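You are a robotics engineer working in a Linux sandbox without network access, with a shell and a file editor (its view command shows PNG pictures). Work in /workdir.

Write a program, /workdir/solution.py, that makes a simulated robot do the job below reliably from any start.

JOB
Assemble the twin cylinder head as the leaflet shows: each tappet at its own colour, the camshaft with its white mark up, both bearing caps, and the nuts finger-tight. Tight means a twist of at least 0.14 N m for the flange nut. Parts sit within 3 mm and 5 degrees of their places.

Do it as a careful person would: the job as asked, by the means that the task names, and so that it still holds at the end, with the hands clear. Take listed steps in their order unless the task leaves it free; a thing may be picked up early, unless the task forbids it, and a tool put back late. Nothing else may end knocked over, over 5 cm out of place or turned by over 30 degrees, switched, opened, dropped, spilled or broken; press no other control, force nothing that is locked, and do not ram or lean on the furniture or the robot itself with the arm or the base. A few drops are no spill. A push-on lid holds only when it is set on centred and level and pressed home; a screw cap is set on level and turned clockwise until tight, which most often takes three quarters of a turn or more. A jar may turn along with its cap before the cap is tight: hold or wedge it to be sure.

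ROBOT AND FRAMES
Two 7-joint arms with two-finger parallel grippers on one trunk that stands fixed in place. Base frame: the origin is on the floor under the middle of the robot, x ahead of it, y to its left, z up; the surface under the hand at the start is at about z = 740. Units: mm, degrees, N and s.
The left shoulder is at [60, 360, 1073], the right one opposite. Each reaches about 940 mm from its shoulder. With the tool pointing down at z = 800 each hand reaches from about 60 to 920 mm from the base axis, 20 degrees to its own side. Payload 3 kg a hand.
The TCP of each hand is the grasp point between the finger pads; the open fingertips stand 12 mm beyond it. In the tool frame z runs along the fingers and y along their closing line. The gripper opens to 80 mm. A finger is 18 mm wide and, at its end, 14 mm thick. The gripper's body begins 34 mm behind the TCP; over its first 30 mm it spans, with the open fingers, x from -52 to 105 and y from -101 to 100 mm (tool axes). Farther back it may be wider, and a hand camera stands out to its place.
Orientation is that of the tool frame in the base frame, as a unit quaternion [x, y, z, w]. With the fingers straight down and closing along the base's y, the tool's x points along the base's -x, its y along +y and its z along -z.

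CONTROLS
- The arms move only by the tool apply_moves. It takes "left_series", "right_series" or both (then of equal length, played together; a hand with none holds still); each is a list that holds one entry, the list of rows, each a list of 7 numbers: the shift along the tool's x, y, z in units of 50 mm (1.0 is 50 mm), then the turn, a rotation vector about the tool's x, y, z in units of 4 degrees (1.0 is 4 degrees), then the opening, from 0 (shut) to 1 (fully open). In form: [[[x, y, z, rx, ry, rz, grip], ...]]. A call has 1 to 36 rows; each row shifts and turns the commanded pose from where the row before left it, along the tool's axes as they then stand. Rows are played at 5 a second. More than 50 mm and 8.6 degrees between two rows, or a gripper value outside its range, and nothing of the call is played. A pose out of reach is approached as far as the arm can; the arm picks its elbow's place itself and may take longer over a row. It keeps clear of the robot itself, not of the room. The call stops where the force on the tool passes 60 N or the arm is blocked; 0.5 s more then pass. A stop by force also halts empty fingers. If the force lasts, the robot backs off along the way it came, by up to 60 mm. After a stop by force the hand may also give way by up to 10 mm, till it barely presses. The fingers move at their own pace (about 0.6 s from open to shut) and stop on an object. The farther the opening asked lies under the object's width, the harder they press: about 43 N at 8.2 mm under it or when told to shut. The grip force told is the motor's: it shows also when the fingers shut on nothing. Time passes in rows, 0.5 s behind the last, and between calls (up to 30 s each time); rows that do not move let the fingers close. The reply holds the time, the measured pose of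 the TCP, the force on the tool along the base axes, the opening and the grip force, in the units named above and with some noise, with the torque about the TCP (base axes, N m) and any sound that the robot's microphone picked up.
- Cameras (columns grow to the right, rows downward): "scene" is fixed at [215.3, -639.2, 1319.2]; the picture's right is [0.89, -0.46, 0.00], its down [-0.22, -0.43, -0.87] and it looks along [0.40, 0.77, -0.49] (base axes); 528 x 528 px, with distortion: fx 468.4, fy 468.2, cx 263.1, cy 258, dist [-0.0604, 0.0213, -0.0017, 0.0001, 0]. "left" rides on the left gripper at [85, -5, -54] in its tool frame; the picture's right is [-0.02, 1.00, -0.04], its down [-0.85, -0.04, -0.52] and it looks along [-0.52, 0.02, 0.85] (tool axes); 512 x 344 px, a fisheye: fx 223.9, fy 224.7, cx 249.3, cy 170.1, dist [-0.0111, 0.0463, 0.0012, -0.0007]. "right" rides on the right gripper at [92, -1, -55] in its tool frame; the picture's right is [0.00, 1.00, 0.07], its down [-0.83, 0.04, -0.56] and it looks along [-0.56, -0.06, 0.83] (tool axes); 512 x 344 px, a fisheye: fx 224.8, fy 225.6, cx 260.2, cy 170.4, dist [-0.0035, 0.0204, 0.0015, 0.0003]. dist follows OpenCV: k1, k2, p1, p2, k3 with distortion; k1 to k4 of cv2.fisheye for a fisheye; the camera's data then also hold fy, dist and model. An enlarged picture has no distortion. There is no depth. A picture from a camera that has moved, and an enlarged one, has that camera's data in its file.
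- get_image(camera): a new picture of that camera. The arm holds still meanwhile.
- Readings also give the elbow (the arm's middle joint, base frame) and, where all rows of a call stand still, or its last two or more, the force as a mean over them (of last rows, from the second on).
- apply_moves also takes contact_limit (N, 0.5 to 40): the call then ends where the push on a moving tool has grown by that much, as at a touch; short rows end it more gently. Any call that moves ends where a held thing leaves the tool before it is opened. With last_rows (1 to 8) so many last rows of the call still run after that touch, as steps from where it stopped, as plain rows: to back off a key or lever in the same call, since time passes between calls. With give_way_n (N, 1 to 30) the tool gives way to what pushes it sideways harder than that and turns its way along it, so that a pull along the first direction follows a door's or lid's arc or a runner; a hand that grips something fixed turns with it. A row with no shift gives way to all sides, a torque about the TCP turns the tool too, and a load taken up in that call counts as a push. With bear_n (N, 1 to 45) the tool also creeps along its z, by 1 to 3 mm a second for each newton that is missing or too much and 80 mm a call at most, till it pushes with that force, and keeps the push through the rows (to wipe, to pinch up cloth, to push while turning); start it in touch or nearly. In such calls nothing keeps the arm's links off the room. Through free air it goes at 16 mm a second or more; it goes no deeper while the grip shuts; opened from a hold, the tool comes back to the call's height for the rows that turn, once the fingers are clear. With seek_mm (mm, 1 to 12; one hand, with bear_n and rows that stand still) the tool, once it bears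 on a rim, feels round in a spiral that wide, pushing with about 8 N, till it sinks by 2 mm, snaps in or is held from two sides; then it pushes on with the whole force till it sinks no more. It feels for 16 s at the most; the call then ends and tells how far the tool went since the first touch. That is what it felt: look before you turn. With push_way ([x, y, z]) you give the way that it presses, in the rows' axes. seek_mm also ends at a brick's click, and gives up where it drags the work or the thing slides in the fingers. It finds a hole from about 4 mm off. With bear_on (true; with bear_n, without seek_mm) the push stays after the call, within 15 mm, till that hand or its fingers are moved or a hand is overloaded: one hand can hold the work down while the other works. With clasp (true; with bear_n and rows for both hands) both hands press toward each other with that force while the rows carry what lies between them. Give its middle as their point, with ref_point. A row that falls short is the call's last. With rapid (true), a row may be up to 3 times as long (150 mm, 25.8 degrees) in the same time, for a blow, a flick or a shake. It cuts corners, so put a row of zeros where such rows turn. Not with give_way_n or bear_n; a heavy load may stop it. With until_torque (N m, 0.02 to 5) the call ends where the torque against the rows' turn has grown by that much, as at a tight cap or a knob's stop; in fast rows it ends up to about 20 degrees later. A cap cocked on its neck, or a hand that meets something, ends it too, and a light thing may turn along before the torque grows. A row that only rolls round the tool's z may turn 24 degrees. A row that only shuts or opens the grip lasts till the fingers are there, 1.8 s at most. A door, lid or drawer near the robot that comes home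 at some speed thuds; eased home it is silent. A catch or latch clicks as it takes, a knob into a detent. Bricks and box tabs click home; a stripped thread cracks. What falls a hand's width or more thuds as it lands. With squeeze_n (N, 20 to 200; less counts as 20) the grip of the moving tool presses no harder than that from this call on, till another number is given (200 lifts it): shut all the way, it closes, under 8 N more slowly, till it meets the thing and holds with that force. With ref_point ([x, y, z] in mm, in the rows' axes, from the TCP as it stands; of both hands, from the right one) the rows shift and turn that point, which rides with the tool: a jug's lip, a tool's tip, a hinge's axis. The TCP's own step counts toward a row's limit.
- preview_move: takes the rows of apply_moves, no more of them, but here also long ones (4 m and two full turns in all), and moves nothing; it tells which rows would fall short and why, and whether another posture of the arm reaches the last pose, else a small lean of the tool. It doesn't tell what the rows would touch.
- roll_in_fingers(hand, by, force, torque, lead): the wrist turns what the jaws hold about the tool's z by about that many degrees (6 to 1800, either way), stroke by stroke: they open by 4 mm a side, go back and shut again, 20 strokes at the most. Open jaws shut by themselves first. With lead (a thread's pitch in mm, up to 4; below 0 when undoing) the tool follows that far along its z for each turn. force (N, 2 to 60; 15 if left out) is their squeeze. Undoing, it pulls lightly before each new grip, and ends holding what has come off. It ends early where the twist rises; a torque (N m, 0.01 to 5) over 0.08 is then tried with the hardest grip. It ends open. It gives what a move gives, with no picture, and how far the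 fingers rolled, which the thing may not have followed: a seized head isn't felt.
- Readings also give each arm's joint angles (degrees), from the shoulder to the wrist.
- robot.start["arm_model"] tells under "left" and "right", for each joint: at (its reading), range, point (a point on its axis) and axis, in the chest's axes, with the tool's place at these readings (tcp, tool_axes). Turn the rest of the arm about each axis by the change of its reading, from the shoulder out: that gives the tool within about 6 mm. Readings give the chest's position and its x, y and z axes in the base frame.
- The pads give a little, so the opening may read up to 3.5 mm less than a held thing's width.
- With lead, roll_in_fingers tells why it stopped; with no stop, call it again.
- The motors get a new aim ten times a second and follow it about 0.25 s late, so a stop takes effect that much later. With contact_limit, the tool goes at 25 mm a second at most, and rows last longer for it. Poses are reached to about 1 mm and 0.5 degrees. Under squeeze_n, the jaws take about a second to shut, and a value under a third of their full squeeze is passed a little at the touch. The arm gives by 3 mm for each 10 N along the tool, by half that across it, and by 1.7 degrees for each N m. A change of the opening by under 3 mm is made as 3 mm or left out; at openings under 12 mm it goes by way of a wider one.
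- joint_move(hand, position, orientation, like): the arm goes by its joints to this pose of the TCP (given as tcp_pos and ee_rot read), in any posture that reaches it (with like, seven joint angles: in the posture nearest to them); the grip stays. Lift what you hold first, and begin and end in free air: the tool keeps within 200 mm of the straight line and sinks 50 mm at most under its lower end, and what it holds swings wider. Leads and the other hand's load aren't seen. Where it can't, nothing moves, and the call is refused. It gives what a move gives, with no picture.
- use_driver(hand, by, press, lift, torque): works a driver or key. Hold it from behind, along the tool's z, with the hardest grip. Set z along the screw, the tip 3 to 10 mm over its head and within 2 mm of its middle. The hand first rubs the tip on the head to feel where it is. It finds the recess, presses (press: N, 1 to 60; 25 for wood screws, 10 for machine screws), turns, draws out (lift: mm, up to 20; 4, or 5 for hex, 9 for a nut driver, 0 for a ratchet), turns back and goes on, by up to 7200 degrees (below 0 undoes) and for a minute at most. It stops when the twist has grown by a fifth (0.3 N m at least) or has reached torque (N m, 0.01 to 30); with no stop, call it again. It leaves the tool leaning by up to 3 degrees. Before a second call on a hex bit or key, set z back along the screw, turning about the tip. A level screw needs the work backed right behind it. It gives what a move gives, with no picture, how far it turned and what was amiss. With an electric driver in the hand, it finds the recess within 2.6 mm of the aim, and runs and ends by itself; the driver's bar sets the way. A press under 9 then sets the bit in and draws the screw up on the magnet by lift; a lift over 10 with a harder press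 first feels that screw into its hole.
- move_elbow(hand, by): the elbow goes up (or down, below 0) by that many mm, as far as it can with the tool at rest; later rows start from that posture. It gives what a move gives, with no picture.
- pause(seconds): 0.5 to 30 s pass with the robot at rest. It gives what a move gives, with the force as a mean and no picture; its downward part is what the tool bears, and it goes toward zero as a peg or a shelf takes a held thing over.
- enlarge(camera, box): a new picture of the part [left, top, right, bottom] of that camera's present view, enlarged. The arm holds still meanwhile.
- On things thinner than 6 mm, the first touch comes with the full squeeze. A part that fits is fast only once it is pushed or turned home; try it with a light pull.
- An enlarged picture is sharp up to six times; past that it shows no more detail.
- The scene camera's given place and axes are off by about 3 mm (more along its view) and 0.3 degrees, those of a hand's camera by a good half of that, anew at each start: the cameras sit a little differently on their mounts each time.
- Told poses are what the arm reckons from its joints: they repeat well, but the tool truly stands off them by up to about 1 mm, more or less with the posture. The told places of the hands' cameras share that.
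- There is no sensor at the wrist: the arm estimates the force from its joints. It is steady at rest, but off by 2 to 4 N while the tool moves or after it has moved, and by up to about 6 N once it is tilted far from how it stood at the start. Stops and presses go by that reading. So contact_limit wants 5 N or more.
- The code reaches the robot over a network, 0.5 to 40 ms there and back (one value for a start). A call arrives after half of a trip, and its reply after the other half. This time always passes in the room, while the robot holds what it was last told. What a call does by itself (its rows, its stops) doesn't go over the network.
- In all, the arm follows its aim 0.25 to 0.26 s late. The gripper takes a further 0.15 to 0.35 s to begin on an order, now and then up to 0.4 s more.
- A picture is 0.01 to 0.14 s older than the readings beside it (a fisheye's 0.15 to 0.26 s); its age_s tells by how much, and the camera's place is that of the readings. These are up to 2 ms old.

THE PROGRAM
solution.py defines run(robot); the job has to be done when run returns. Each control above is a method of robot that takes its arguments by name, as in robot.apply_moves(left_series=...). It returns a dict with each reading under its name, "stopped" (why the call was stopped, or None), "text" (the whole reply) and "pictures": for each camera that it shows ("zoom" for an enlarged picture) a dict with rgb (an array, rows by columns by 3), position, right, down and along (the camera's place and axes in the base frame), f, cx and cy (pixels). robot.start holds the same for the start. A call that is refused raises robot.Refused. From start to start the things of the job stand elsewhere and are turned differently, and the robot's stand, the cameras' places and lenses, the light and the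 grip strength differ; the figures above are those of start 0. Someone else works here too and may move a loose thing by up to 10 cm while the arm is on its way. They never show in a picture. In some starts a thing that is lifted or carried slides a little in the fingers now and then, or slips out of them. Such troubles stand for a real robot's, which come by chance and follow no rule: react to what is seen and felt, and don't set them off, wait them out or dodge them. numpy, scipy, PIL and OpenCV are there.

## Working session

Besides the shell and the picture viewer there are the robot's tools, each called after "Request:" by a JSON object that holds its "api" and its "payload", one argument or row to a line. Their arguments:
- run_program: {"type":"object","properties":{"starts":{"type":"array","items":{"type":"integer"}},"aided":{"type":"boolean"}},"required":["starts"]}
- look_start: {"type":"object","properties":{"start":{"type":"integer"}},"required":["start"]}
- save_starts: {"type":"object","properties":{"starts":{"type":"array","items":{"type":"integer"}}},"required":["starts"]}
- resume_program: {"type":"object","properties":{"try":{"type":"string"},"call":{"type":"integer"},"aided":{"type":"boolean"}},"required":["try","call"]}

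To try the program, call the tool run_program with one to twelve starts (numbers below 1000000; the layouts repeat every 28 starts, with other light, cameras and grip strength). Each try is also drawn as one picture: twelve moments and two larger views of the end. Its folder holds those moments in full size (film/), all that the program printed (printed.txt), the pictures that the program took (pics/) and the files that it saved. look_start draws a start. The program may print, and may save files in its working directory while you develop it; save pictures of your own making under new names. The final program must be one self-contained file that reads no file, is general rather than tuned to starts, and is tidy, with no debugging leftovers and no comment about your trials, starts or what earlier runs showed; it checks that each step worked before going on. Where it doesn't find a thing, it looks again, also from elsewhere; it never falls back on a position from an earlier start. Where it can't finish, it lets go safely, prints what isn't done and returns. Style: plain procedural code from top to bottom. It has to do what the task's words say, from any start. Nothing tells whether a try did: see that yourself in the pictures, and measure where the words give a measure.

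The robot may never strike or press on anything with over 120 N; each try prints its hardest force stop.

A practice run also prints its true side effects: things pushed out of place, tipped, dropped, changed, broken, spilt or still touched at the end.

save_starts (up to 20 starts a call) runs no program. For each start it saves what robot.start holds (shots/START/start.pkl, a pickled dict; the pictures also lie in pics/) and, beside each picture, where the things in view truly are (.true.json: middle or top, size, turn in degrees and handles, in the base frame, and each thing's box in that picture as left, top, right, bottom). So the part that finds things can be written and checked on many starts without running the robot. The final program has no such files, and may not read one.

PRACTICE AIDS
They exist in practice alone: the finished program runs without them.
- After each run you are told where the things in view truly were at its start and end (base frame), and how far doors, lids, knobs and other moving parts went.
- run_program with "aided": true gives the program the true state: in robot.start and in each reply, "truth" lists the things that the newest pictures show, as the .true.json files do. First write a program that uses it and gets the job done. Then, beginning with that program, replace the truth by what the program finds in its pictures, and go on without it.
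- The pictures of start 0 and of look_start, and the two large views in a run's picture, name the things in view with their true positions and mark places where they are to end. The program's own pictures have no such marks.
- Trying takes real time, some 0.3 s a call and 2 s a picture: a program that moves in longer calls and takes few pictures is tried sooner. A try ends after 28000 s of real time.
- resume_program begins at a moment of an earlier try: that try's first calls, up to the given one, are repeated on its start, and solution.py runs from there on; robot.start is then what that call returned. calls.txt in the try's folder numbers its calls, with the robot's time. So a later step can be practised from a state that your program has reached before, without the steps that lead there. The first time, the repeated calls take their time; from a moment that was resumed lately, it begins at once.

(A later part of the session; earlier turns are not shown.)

Request:
{"api": "run_program", "payload": {
  "starts": [98,99,100,101,102,103,104,105,106,107,108,109],
  "aided": true
}}

```text
start 98: the program ran to its end; ended at 566 s after 323 calls; force stops 0; side effects: none; picture: runs/048_start98/film.png
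truly, at the start (base frame, mm): red tappet middle [628.0, 159.0, 757.0], turned 151.0 degrees; yellow tappet middle [671.0, 271.0, 757.0], turned 75.0 degrees; green tappet middle [483.0, 373.0, 757.0], turned -170.0 degrees; blue tappet middle [510.0, 173.0, 757.0], turned 100.0 degrees; camshaft middle [426.0, -58.0, 766.0], turned -65.0 degrees; bearing cap middle [639.0, -264.0, 753.0], turned 104.0 degrees; bearing cap middle [622.0, -362.0, 753.0], turned 138.0 degrees; flange nut middle [495.0, -249.0, 751.0], turned 4.0 degrees; flange nut middle [503.0, -372.0, 751.0], turned -24.0 degrees; flange nut middle [509.0, -201.0, 751.0], turned 140.0 degrees; flange nut middle [357.0, -230.0, 751.0], turned -118.0 degrees
truly, at the end (base frame, mm): red tappet middle [604.0, 7.0, 835.0], turned 113.0 degrees; yellow tappet middle [599.0, -33.0, 835.0], turned 82.0 degrees; green tappet middle [593.0, -72.0, 835.0], turned -165.0 degrees; blue tappet middle [587.0, -112.0, 835.0], turned 107.0 degrees; camshaft middle [597.0, -38.0, 863.0], turned -98.0 degrees; bearing cap middle [582.0, -147.0, 872.0], turned 82.0 degrees; bearing cap middle [608.0, 42.0, 872.0], turned 82.0 degrees; flange nut middle [581.0, 46.0, 895.0], turned 7.0 degrees; flange nut middle [636.0, 38.0, 895.0], turned 7.0 degrees; flange nut middle [555.0, -143.0, 895.0], turned 141.0 degrees; flange nut middle [610.0, -150.0, 895.0], turned -113.0 degrees
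The cylinder head is assembled.
TRUE tap4 1.7/0 cam1 1.1/0 cap2 1.0/0 nut4 7.5/0
real 765 cpu 115

start 99: the program ran to its end; ended at 502 s after 312 calls; force stops 0; side effects: none; picture: runs/048_start99/film.png
truly, at the start (base frame, mm): red tappet middle [508.0, 413.0, 743.0], turned 70.0 degrees; yellow tappet middle [399.0, 308.0, 743.0], turned -100.0 degrees; green tappet middle [645.0, 506.0, 743.0], turned 143.0 degrees; blue tappet middle [459.0, 398.0, 743.0], turned 9.0 degrees; camshaft middle [412.0, 133.0, 762.0], turned -92.0 degrees; bearing cap middle [654.0, -120.0, 739.0], turned 107.0 degrees; bearing cap middle [537.0, -120.0, 739.0], turned 39.0 degrees; flange nut middle [379.0, -59.0, 737.0], turned 135.0 degrees; flange nut middle [485.0, -73.0, 737.0], turned 36.0 degrees; flange nut middle [413.0, -143.0, 737.0], turned -58.0 degrees; flange nut middle [373.0, -204.0, 737.0], turned -80.0 degrees
truly, at the end (base frame, mm): red tappet middle [593.0, 172.0, 817.0], turned -22.0 degrees; yellow tappet middle [592.0, 134.0, 817.0], turned -116.0 degrees; green tappet middle [591.0, 96.0, 817.0], turned 144.0 degrees; blue tappet middle [589.0, 58.0, 817.0], turned -22.0 degrees; camshaft middle [592.0, 128.0, 842.0], turned -92.0 degrees; bearing cap middle [589.0, 25.0, 851.0], turned 89.0 degrees; bearing cap middle [593.0, 205.0, 851.0], turned 89.0 degrees; flange nut middle [567.0, 206.0, 874.0], turned 133.0 degrees; flange nut middle [620.0, 204.0, 874.0], turned 28.0 degrees; flange nut middle [615.0, 24.0, 874.0], turned -61.0 degrees; flange nut middle [562.0, 26.0, 874.0], turned -76.0 degrees
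A tappet does not show where it was seen before.
The cylinder head is assembled.
TRUE tap4 1.3/0 cam1 1.1/0 cap2 1.3/0 nut4 7.9/0
real 699 cpu 98 measure_held@93 measure_held@93 pick@95 look_again@98 pick@98

start 100: the program ran to its end; ended at 679 s after 336 calls; force stops 0; side effects: none; picture: runs/048_start100/film.png
truly, at the start (base frame, mm): red tappet middle [775.0, 194.0, 750.0], turned -134.0 degrees; yellow tappet middle [658.0, 39.0, 750.0], turned -130.0 degrees; green tappet middle [663.0, 213.0, 750.0], turned 37.0 degrees; blue tappet middle [764.0, 126.0, 750.0], turned -142.0 degrees; camshaft middle [583.0, -26.0, 769.0], turned -104.0 degrees; bearing cap middle [727.0, -265.0, 746.0], turned -37.0 degrees; bearing cap middle [804.0, -363.0, 746.0], turned 148.0 degrees; flange nut middle [502.0, -111.0, 744.0], turned -3.0 degrees; flange nut middle [630.0, -377.0, 744.0], turned 85.0 degrees; flange nut middle [693.0, -235.0, 744.0], turned -150.0 degrees; flange nut middle [523.0, -210.0, 744.0], turned -110.0 degrees
truly, at the end (base frame, mm): red tappet middle [769.0, -29.0, 824.0], turned 120.0 degrees; yellow tappet middle [759.0, -66.0, 824.0], turned -103.0 degrees; green tappet middle [750.0, -103.0, 824.0], turned 54.0 degrees; blue tappet middle [740.0, -139.0, 824.0], turned -81.0 degrees; camshaft middle [758.0, -71.0, 849.0], turned -104.0 degrees; bearing cap middle [777.0, 3.0, 858.0], turned -105.0 degrees; bearing cap middle [732.0, -171.0, 858.0], turned 76.0 degrees; flange nut middle [802.0, -4.0, 879.0], turned 45.0 degrees; flange nut middle [758.0, -178.0, 879.0], turned 105.0 degrees; flange nut middle [706.0, -164.0, 879.0], turned -149.0 degrees; flange nut middle [751.0, 9.0,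 879.0], turned -89.0 degrees
A tappet was laid down for a new grip.
A nut does not show where it was seen before.
The cylinder head is assembled.
TRUE tap4 0.9/0 cam1 0.3/0 cap2 0.7/0 nut4 6.0/0
real 890 cpu 171 line_up@133 measure_held@264 measure_held@264 pick@266 look_again@269 pick@269

start 101: the program ran to its end; ended at 267 s after 164 calls; force stops 0; side effects: none; picture: runs/048_start101/film.png
truly, at the start (base frame, mm): red tappet middle [554.0, 160.0, 757.0], turned -3.0 degrees; yellow tappet middle [765.0, 292.0, 757.0], turned 55.0 degrees; green tappet middle [593.0, 265.0, 757.0], turned -156.0 degrees; blue tappet middle [791.0, 226.0, 757.0], turned 156.0 degrees; camshaft middle [545.0, -5.0, 776.0], turned -95.0 degrees; bearing cap middle [591.0, -214.0, 753.0], turned -157.0 degrees; bearing cap middle [776.0, -347.0, 753.0], turned -48.0 degrees; flange nut middle [728.0, -208.0, 751.0], turned -3.0 degrees; flange nut middle [618.0, -372.0, 751.0], turned -54.0 degrees; flange nut middle [626.0, -319.0, 751.0], turned -100.0 degrees; flange nut middle [551.0, -383.0, 751.0], turned -66.0 degrees
truly, at the end (base frame, mm): red tappet middle [728.0, 25.0, 834.0], turned -37.0 degrees; yellow tappet middle [725.0, -14.0, 834.0], turned 49.0 degrees; green tappet middle [722.0, -53.0, 834.0], turned -161.0 degrees; blue tappet middle [718.0, -93.0, 834.0], turned 121.0 degrees; camshaft middle [545.0, -4.0, 776.0], turned -95.0 degrees; bearing cap middle [591.0, -214.0, 753.0], turned -157.0 degrees; bearing cap middle [776.0, -347.0, 753.0], turned -48.0 degrees; flange nut middle [728.0, -208.0, 751.0], turned -3.0 degrees; flange nut middle [618.0, -372.0, 751.0], turned -54.0 degrees; flange nut middle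 [626.0, -319.0, 751.0], turned -100.0 degrees; flange nut middle [551.0, -383.0, 751.0], turned -66.0 degrees
Stopped: there is no place to lay the camshaft down
Not fitted: camshaft, cap, cap, nut, nut, nut, nut
TRUE tap4 1.1/0 cam1 199.2/0 cap2 256.3/0 nut4 321.9/0
real 423 cpu 69 line_up@145

start 102: the program ran to its end; ended at 500 s after 302 calls; force stops 0; side effects: none; picture: runs/048_start102/film.png
truly, at the start (base frame, mm): red tappet middle [486.0, 216.0, 759.0], turned -104.0 degrees; yellow tappet middle [389.0, 383.0, 759.0], turned 165.0 degrees; green tappet middle [443.0, 134.0, 759.0], turned 146.0 degrees; blue tappet middle [379.0, 128.0, 759.0], turned 97.0 degrees; camshaft middle [399.0, -46.0, 777.0], turned -94.0 degrees; bearing cap middle [488.0, -238.0, 755.0], turned 115.0 degrees; bearing cap middle [418.0, -465.0, 755.0], turned -141.0 degrees; flange nut middle [409.0, -365.0, 753.0], turned 0.0 degrees; flange nut middle [483.0, -322.0, 753.0], turned 65.0 degrees; flange nut middle [389.0, -305.0, 753.0], turned -165.0 degrees; flange nut middle [516.0, -382.0, 753.0], turned 157.0 degrees
truly, at the end (base frame, mm): red tappet middle [581.0, -15.0, 832.0], turned -16.0 degrees; yellow tappet middle [578.0, -52.0, 832.0], turned 100.0 degrees; green tappet middle [576.0, -89.0, 832.0], turned 142.0 degrees; blue tappet middle [574.0, -127.0, 832.0], turned 64.0 degrees; camshaft middle [578.0, -58.0, 857.0], turned -94.0 degrees; bearing cap middle [583.0, 17.0, 866.0], turned 86.0 degrees; bearing cap middle [572.0, -160.0, 866.0], turned -93.0 degrees; flange nut middle [609.0, 16.0, 888.0], turned -3.0 degrees; flange nut middle [546.0, -158.0, 888.0], turned 72.0 degrees; flange nut middle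 [557.0, 19.0, 888.0], turned -169.0 degrees; flange nut middle [598.0, -161.0, 888.0], turned 162.0 degrees
The cylinder head is assembled.
TRUE tap4 1.6/0 cam1 1.5/0 cap2 2.1/0 nut4 8.0/0
real 721 cpu 110

start 103: the program ran to its end; ended at 519 s after 324 calls; force stops 0; side effects: none; picture: runs/048_start103/film.png
truly, at the start (base frame, mm): red tappet middle [581.0, -11.0, 760.0], turned 17.0 degrees; yellow tappet middle [667.0, -45.0, 760.0], turned -130.0 degrees; green tappet middle [720.0, 70.0, 760.0], turned 55.0 degrees; blue tappet middle [586.0, 94.0, 760.0], turned 84.0 degrees; camshaft middle [522.0, -169.0, 779.0], turned -104.0 degrees; bearing cap middle [549.0, -521.0, 756.0], turned 17.0 degrees; bearing cap middle [558.0, -625.0, 756.0], turned 64.0 degrees; flange nut middle [443.0, -412.0, 754.0], turned 74.0 degrees; flange nut middle [411.0, -461.0, 754.0], turned -159.0 degrees; flange nut middle [558.0, -383.0, 754.0], turned 34.0 degrees; flange nut middle [484.0, -476.0, 754.0], turned 141.0 degrees
truly, at the end (base frame, mm): red tappet middle [707.0, -171.0, 835.0], turned 79.0 degrees; yellow tappet middle [697.0, -208.0, 835.0], turned -129.0 degrees; green tappet middle [688.0, -246.0, 835.0], turned 55.0 degrees; blue tappet middle [678.0, -283.0, 835.0], turned 115.0 degrees; camshaft middle [696.0, -213.0, 862.0], turned -104.0 degrees; bearing cap middle [715.0, -138.0, 870.0], turned 75.0 degrees; bearing cap middle [670.0, -316.0, 870.0], turned 76.0 degrees; flange nut middle [689.0, -132.0, 892.0], turned 106.0 degrees; flange nut middle [644.0, -309.0, 892.0], turned -164.0 degrees; flange nut middle [696.0, -323.0, 892.0], turned 31.0 degrees; flange nut middle [741.0, -145.0,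 892.0], turned 166.0 degrees
A nut does not show where it was seen before.
The cylinder head is assembled.
TRUE tap4 1.0/0 cam1 1.4/0 cap2 1.1/0 nut4 6.6/0
real 698 cpu 105 measure_held@251 measure_held@251 pick@253 look_again@256 pick@256

start 104: the program ran to its end; ended at 658 s after 367 calls; force stops 0; side effects: none; picture: runs/048_start104/film.png
truly, at the start (base frame, mm): red tappet middle [484.0, 466.0, 749.0], turned 44.0 degrees; yellow tappet middle [599.0, 623.0, 749.0], turned 161.0 degrees; green tappet middle [591.0, 486.0, 749.0], turned 67.0 degrees; blue tappet middle [476.0, 397.0, 749.0], turned -35.0 degrees; camshaft middle [544.0, 202.0, 770.0], turned -85.0 degrees; bearing cap middle [682.0, -61.0, 744.0], turned -59.0 degrees; bearing cap middle [881.0, -159.0, 744.0], turned 11.0 degrees; flange nut middle [583.0, -74.0, 742.0], turned 97.0 degrees; flange nut middle [519.0, -152.0, 742.0], turned 134.0 degrees; flange nut middle [568.0, 38.0, 742.0], turned -103.0 degrees; flange nut middle [552.0, -49.0, 742.0], turned -176.0 degrees
truly, at the end (base frame, mm): red tappet middle [719.0, 268.0, 832.0], turned -43.0 degrees; yellow tappet middle [723.0, 225.0, 832.0], turned 165.0 degrees; green tappet middle [726.0, 182.0, 832.0], turned 71.0 degrees; blue tappet middle [730.0, 139.0, 832.0], turned -34.0 degrees; camshaft middle [723.0, 218.0, 861.0], turned -85.0 degrees; bearing cap middle [715.0, 305.0, 871.0], turned -85.0 degrees; bearing cap middle [733.0, 102.0, 871.0], turned 95.0 degrees; flange nut middle [745.0, 308.0, 897.0], turned 95.0 degrees; flange nut middle [686.0, 302.0, 897.0], turned 140.0 degrees; flange nut middle [704.0, 100.0, 897.0], turned -100.0 degrees; flange nut middle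 [763.0, 105.0, 897.0], turned -175.0 degrees
A nut does not show where it was seen before.
The cylinder head is assembled.
TRUE tap4 3.0/0 cam1 1.8/1 cap2 1.8/0 nut4 7.3/0
real 868 cpu 140 sits_well@194 look_again@316 pick@316

start 105: the program ran to its end; ended at 551 s after 310 calls; force stops 0; side effects: none; picture: runs/048_start105/film.png
truly, at the start (base frame, mm): red tappet middle [565.0, 402.0, 749.0], turned 52.0 degrees; yellow tappet middle [452.0, 227.0, 749.0], turned -46.0 degrees; green tappet middle [573.0, 346.0, 749.0], turned -97.0 degrees; blue tappet middle [583.0, 229.0, 749.0], turned -154.0 degrees; camshaft middle [495.0, 67.0, 769.0], turned -90.0 degrees; bearing cap middle [629.0, -187.0, 745.0], turned 98.0 degrees; bearing cap middle [698.0, -332.0, 745.0], turned 102.0 degrees; flange nut middle [552.0, -123.0, 743.0], turned 178.0 degrees; flange nut middle [462.0, -175.0, 743.0], turned 159.0 degrees; flange nut middle [486.0, -125.0, 743.0], turned 58.0 degrees; flange nut middle [519.0, -293.0, 743.0], turned -41.0 degrees
truly, at the end (base frame, mm): red tappet middle [675.0, 114.0, 828.0], turned -38.0 degrees; yellow tappet middle [675.0, 74.0, 828.0], turned -46.0 degrees; green tappet middle [675.0, 33.0, 828.0], turned -99.0 degrees; blue tappet middle [675.0, -7.0, 828.0], turned -169.0 degrees; camshaft middle [675.0, 68.0, 856.0], turned -90.0 degrees; bearing cap middle [675.0, 151.0, 866.0], turned -90.0 degrees; bearing cap middle [675.0, -43.0, 866.0], turned 91.0 degrees; flange nut middle [646.0, -43.0, 891.0], turned -180.0 degrees; flange nut middle [703.0, 150.0, 891.0], turned 165.0 degrees; flange nut middle [646.0, 150.0, 891.0], turned 60.0 degrees; flange nut middle [703.0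, -43.0, 891.0], turned -44.0 degrees
The cylinder head is assembled.
TRUE tap4 1.9/0 cam1 0.6/1 cap2 1.0/0 nut4 9.0/0
real 731 cpu 105

start 106: the program ran to its end; ended at 523 s after 315 calls; force stops 0; side effects: none; picture: runs/048_start106/film.png
truly, at the start (base frame, mm): red tappet middle [694.0, 114.0, 760.0], turned 90.0 degrees; yellow tappet middle [578.0, 258.0, 760.0], turned 142.0 degrees; green tappet middle [488.0, 219.0, 760.0], turned 169.0 degrees; blue tappet middle [569.0, 143.0, 760.0], turned 83.0 degrees; camshaft middle [494.0, -55.0, 768.0], turned -131.0 degrees; bearing cap middle [617.0, -440.0, 756.0], turned -161.0 degrees; bearing cap middle [566.0, -519.0, 756.0], turned 29.0 degrees; flange nut middle [458.0, -342.0, 754.0], turned -19.0 degrees; flange nut middle [399.0, -425.0, 754.0], turned 86.0 degrees; flange nut middle [564.0, -341.0, 754.0], turned -27.0 degrees; flange nut middle [515.0, -501.0, 754.0], turned -88.0 degrees
truly, at the end (base frame, mm): red tappet middle [653.0, -78.0, 837.0], turned -7.0 degrees; yellow tappet middle [647.0, -117.0, 837.0], turned 140.0 degrees; green tappet middle [642.0, -156.0, 837.0], turned -154.0 degrees; blue tappet middle [636.0, -196.0, 837.0], turned 140.0 degrees; camshaft middle [647.0, -123.0, 864.0], turned -98.0 degrees; bearing cap middle [631.0, -230.0, 873.0], turned -99.0 degrees; bearing cap middle [658.0, -44.0, 873.0], turned 82.0 degrees; flange nut middle [631.0, -40.0, 897.0], turned -8.0 degrees; flange nut middle [603.0, -226.0, 897.0], turned 97.0 degrees; flange nut middle [686.0, -48.0, 897.0], turned -8.0 degrees; flange nut middle [658.0, -234.0, 897.0], turned -83.0 degrees
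The cylinder head is assembled.
TRUE tap4 1.4/0 cam1 1.1/0 cap2 1.3/0 nut4 8.6/0
real 704 cpu 103

start 107: the program ran to its end; ended at 473 s after 291 calls; force stops 0; side effects: none; picture: runs/048_start107/film.png
truly, at the start (base frame, mm): red tappet middle [404.0, 496.0, 746.0], turned 105.0 degrees; yellow tappet middle [473.0, 468.0, 746.0], turned 176.0 degrees; green tappet middle [435.0, 610.0, 746.0], turned -66.0 degrees; blue tappet middle [577.0, 485.0, 746.0], turned -21.0 degrees; camshaft middle [422.0, 196.0, 765.0], turned -80.0 degrees; bearing cap middle [646.0, -26.0, 742.0], turned 46.0 degrees; bearing cap middle [760.0, -73.0, 742.0], turned -85.0 degrees; flange nut middle [468.0, 46.0, 740.0], turned -136.0 degrees; flange nut middle [447.0, -122.0, 740.0], turned -24.0 degrees; flange nut middle [480.0, 156.0, 740.0], turned -71.0 degrees; flange nut middle [525.0, 2.0, 740.0], turned -96.0 degrees
truly, at the end (base frame, mm): red tappet middle [592.0, 272.0, 822.0], turned -13.0 degrees; yellow tappet middle [598.0, 234.0, 822.0], turned 172.0 degrees; green tappet middle [605.0, 196.0, 822.0], turned -71.0 degrees; blue tappet middle [612.0, 158.0, 822.0], turned -26.0 degrees; camshaft middle [599.0, 229.0, 848.0], turned -80.0 degrees; bearing cap middle [586.0, 305.0, 857.0], turned 100.0 degrees; bearing cap middle [618.0, 125.0, 857.0], turned -80.0 degrees; flange nut middle [612.0, 310.0, 878.0], turned -140.0 degrees; flange nut middle [559.0, 300.0, 878.0], turned -19.0 degrees; flange nut middle [645.0, 129.0, 878.0], turned -64.0 degrees; flange nut middle [592.0, 120.0, 878.0], turned -94.0 degrees
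Not fitted: nut
TRUE tap4 2.3/0 cam1 2.5/0 cap2 2.7/0 nut4 7.3/0
real 638 cpu 96

start 108: the program ran to its end; ended at 875 s after 454 calls; force stops 0; side effects: none; picture: runs/048_start108/film.png
truly, at the start (base frame, mm): red tappet middle [581.0, 313.0, 746.0], turned -111.0 degrees; yellow tappet middle [675.0, 259.0, 746.0], turned 116.0 degrees; green tappet middle [614.0, 250.0, 746.0], turned 167.0 degrees; blue tappet middle [818.0, 262.0, 746.0], turned -107.0 degrees; camshaft middle [585.0, 59.0, 765.0], turned -100.0 degrees; bearing cap middle [814.0, -218.0, 742.0], turned -49.0 degrees; bearing cap middle [757.0, -317.0, 742.0], turned 0.0 degrees; flange nut middle [558.0, -124.0, 740.0], turned 51.0 degrees; flange nut middle [550.0, -307.0, 740.0], turned 77.0 degrees; flange nut middle [632.0, -50.0, 740.0], turned 12.0 degrees; flange nut middle [609.0, -260.0, 740.0], turned 83.0 degrees
truly, at the end (base frame, mm): red tappet middle [769.0, 72.0, 820.0], turned 149.0 degrees; yellow tappet middle [763.0, 35.0, 820.0], turned 120.0 degrees; green tappet middle [757.0, -3.0, 820.0], turned 172.0 degrees; blue tappet middle [750.0, -40.0, 820.0], turned -49.0 degrees; camshaft middle [762.0, 29.0, 846.0], turned -100.0 degrees; bearing cap middle [745.0, -73.0, 855.0], turned -100.0 degrees; bearing cap middle [775.0, 105.0, 855.0], turned -99.0 degrees; flange nut middle [801.0, 100.0, 876.0], turned -159.0 degrees; flange nut middle [718.0, -69.0, 876.0], turned 95.0 degrees; flange nut middle [749.0, 109.0, 876.0], turned 35.0 degrees; flange nut middle [771.0, -78.0, 876.0], turned -159.0 degrees
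A tappet does not show where it was seen before.
A tappet has slipped out of the fingers.
A tappet has slipped out of the fingers.
A tappet has slipped out of the fingers.
A tappet was laid down for a new grip.
A tappet was laid down for a new grip.
A nut was laid down for a new grip.
Not fitted: nut, nut
TRUE tap4 2.9/0 cam1 3.2/0 cap2 3.4/0 nut4 8.5/0
real 1068 cpu 205 look_again@59 pick@59 travel@131 measure_held@131 line_up@131 line_up@144 travel@146 line_up@178 travel@180 line_up@201 line_up@218 line_up@371

start 109: the program ran to its end; ended at 521 s after 329 calls; force stops 0; side effects: none; picture: runs/048_start109/film.png
truly, at the start (base frame, mm): red tappet middle [730.0, 224.0, 742.0], turned 54.0 degrees; yellow tappet middle [689.0, 308.0, 742.0], turned -20.0 degrees; green tappet middle [480.0, 357.0, 742.0], turned -38.0 degrees; blue tappet middle [536.0, 278.0, 742.0], turned -77.0 degrees; camshaft middle [429.0, 83.0, 761.0], turned -91.0 degrees; bearing cap middle [620.0, -181.0, 739.0], turned 17.0 degrees; bearing cap middle [593.0, -263.0, 739.0], turned 129.0 degrees; flange nut middle [422.0, -105.0, 737.0], turned -37.0 degrees; flange nut middle [499.0, -181.0, 737.0], turned -32.0 degrees; flange nut middle [380.0, -65.0, 737.0], turned -89.0 degrees; flange nut middle [441.0, -214.0, 737.0], turned -27.0 degrees; leaflet middle [863.0, -111.0, 863.0], turned -86.0 degrees
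truly, at the end (base frame, mm): red tappet middle [610.0, 123.0, 816.0], turned 39.0 degrees; yellow tappet middle [609.0, 85.0, 816.0], turned -19.0 degrees; green tappet middle [609.0, 48.0, 816.0], turned -39.0 degrees; blue tappet middle [608.0, 10.0, 816.0], turned -77.0 degrees; camshaft middle [609.0, 80.0, 842.0], turned -91.0 degrees; bearing cap middle [607.0, -23.0, 851.0], turned 89.0 degrees; bearing cap middle [611.0, 156.0, 851.0], turned 89.0 degrees; flange nut middle [634.0, -24.0, 873.0], turned -31.0 degrees; flange nut middle [584.0, 157.0, 873.0], turned -31.0 degrees; flange nut middle [581.0, -23.0, 873.0], turned -91.0 degrees; flange nut middle [637.0, 156.0, 873.0], turned -31.0 degrees
A tappet has slipped out of the fingers.
A tappet does not show where it was seen before.
The cylinder head is assembled.
TRUE tap4 1.8/0 cam1 0.6/0 cap2 1.4/0 nut4 6.5/0
real 687 cpu 101 travel@63 measure_held@63 line_up@63 look_again@70 pick@70
```

```bash
cd /workdir; ls; ls runs | tail -20; wc -l src/*.py; cat w/lg.sh; cat w/build.sh
```

```text
pics
runs
shots
solution.py
src
start0
w
047_start72
047_start74
047_start76
047_start77
047_start78
047_start79
047_start80
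047_start81
048_start100
048_start101
048_start102
048_start103
048_start104
048_start105
048_start106
048_start107
048_start108
048_start109
048_start98
048_start99
   97 src/a_geometry.py
  206 src/b_models.py
  212 src/c_vision.py
  362 src/d_finding.py
  299 src/e_motion.py
  204 src/f_survey.py
  163 src/g_plan.py
  364 src/h_handle.py
   81 src/z_run.py
 1988 total
#!/bin/bash
# lg.sh run from to
awk -v a=$2 -v b=$3 '$1>=a && $1<=b' /workdir/runs/$1/debug.txt | grep -v "<install\|<insert\|  insert \|<go_and" | sed -e 's/np.float64//g; s/apply_moves //; s/.contact_limit.: /cl/; s/ None False//; s/  */ /g; s/\[\]$//' | cut -c1-${4:-170}
#!/bin/bash
cd /workdir; cat src/*.py > solution.py; for f in "$@"; do cat w/$f.py >> solution.py; done; python3 -c "import solution"
```

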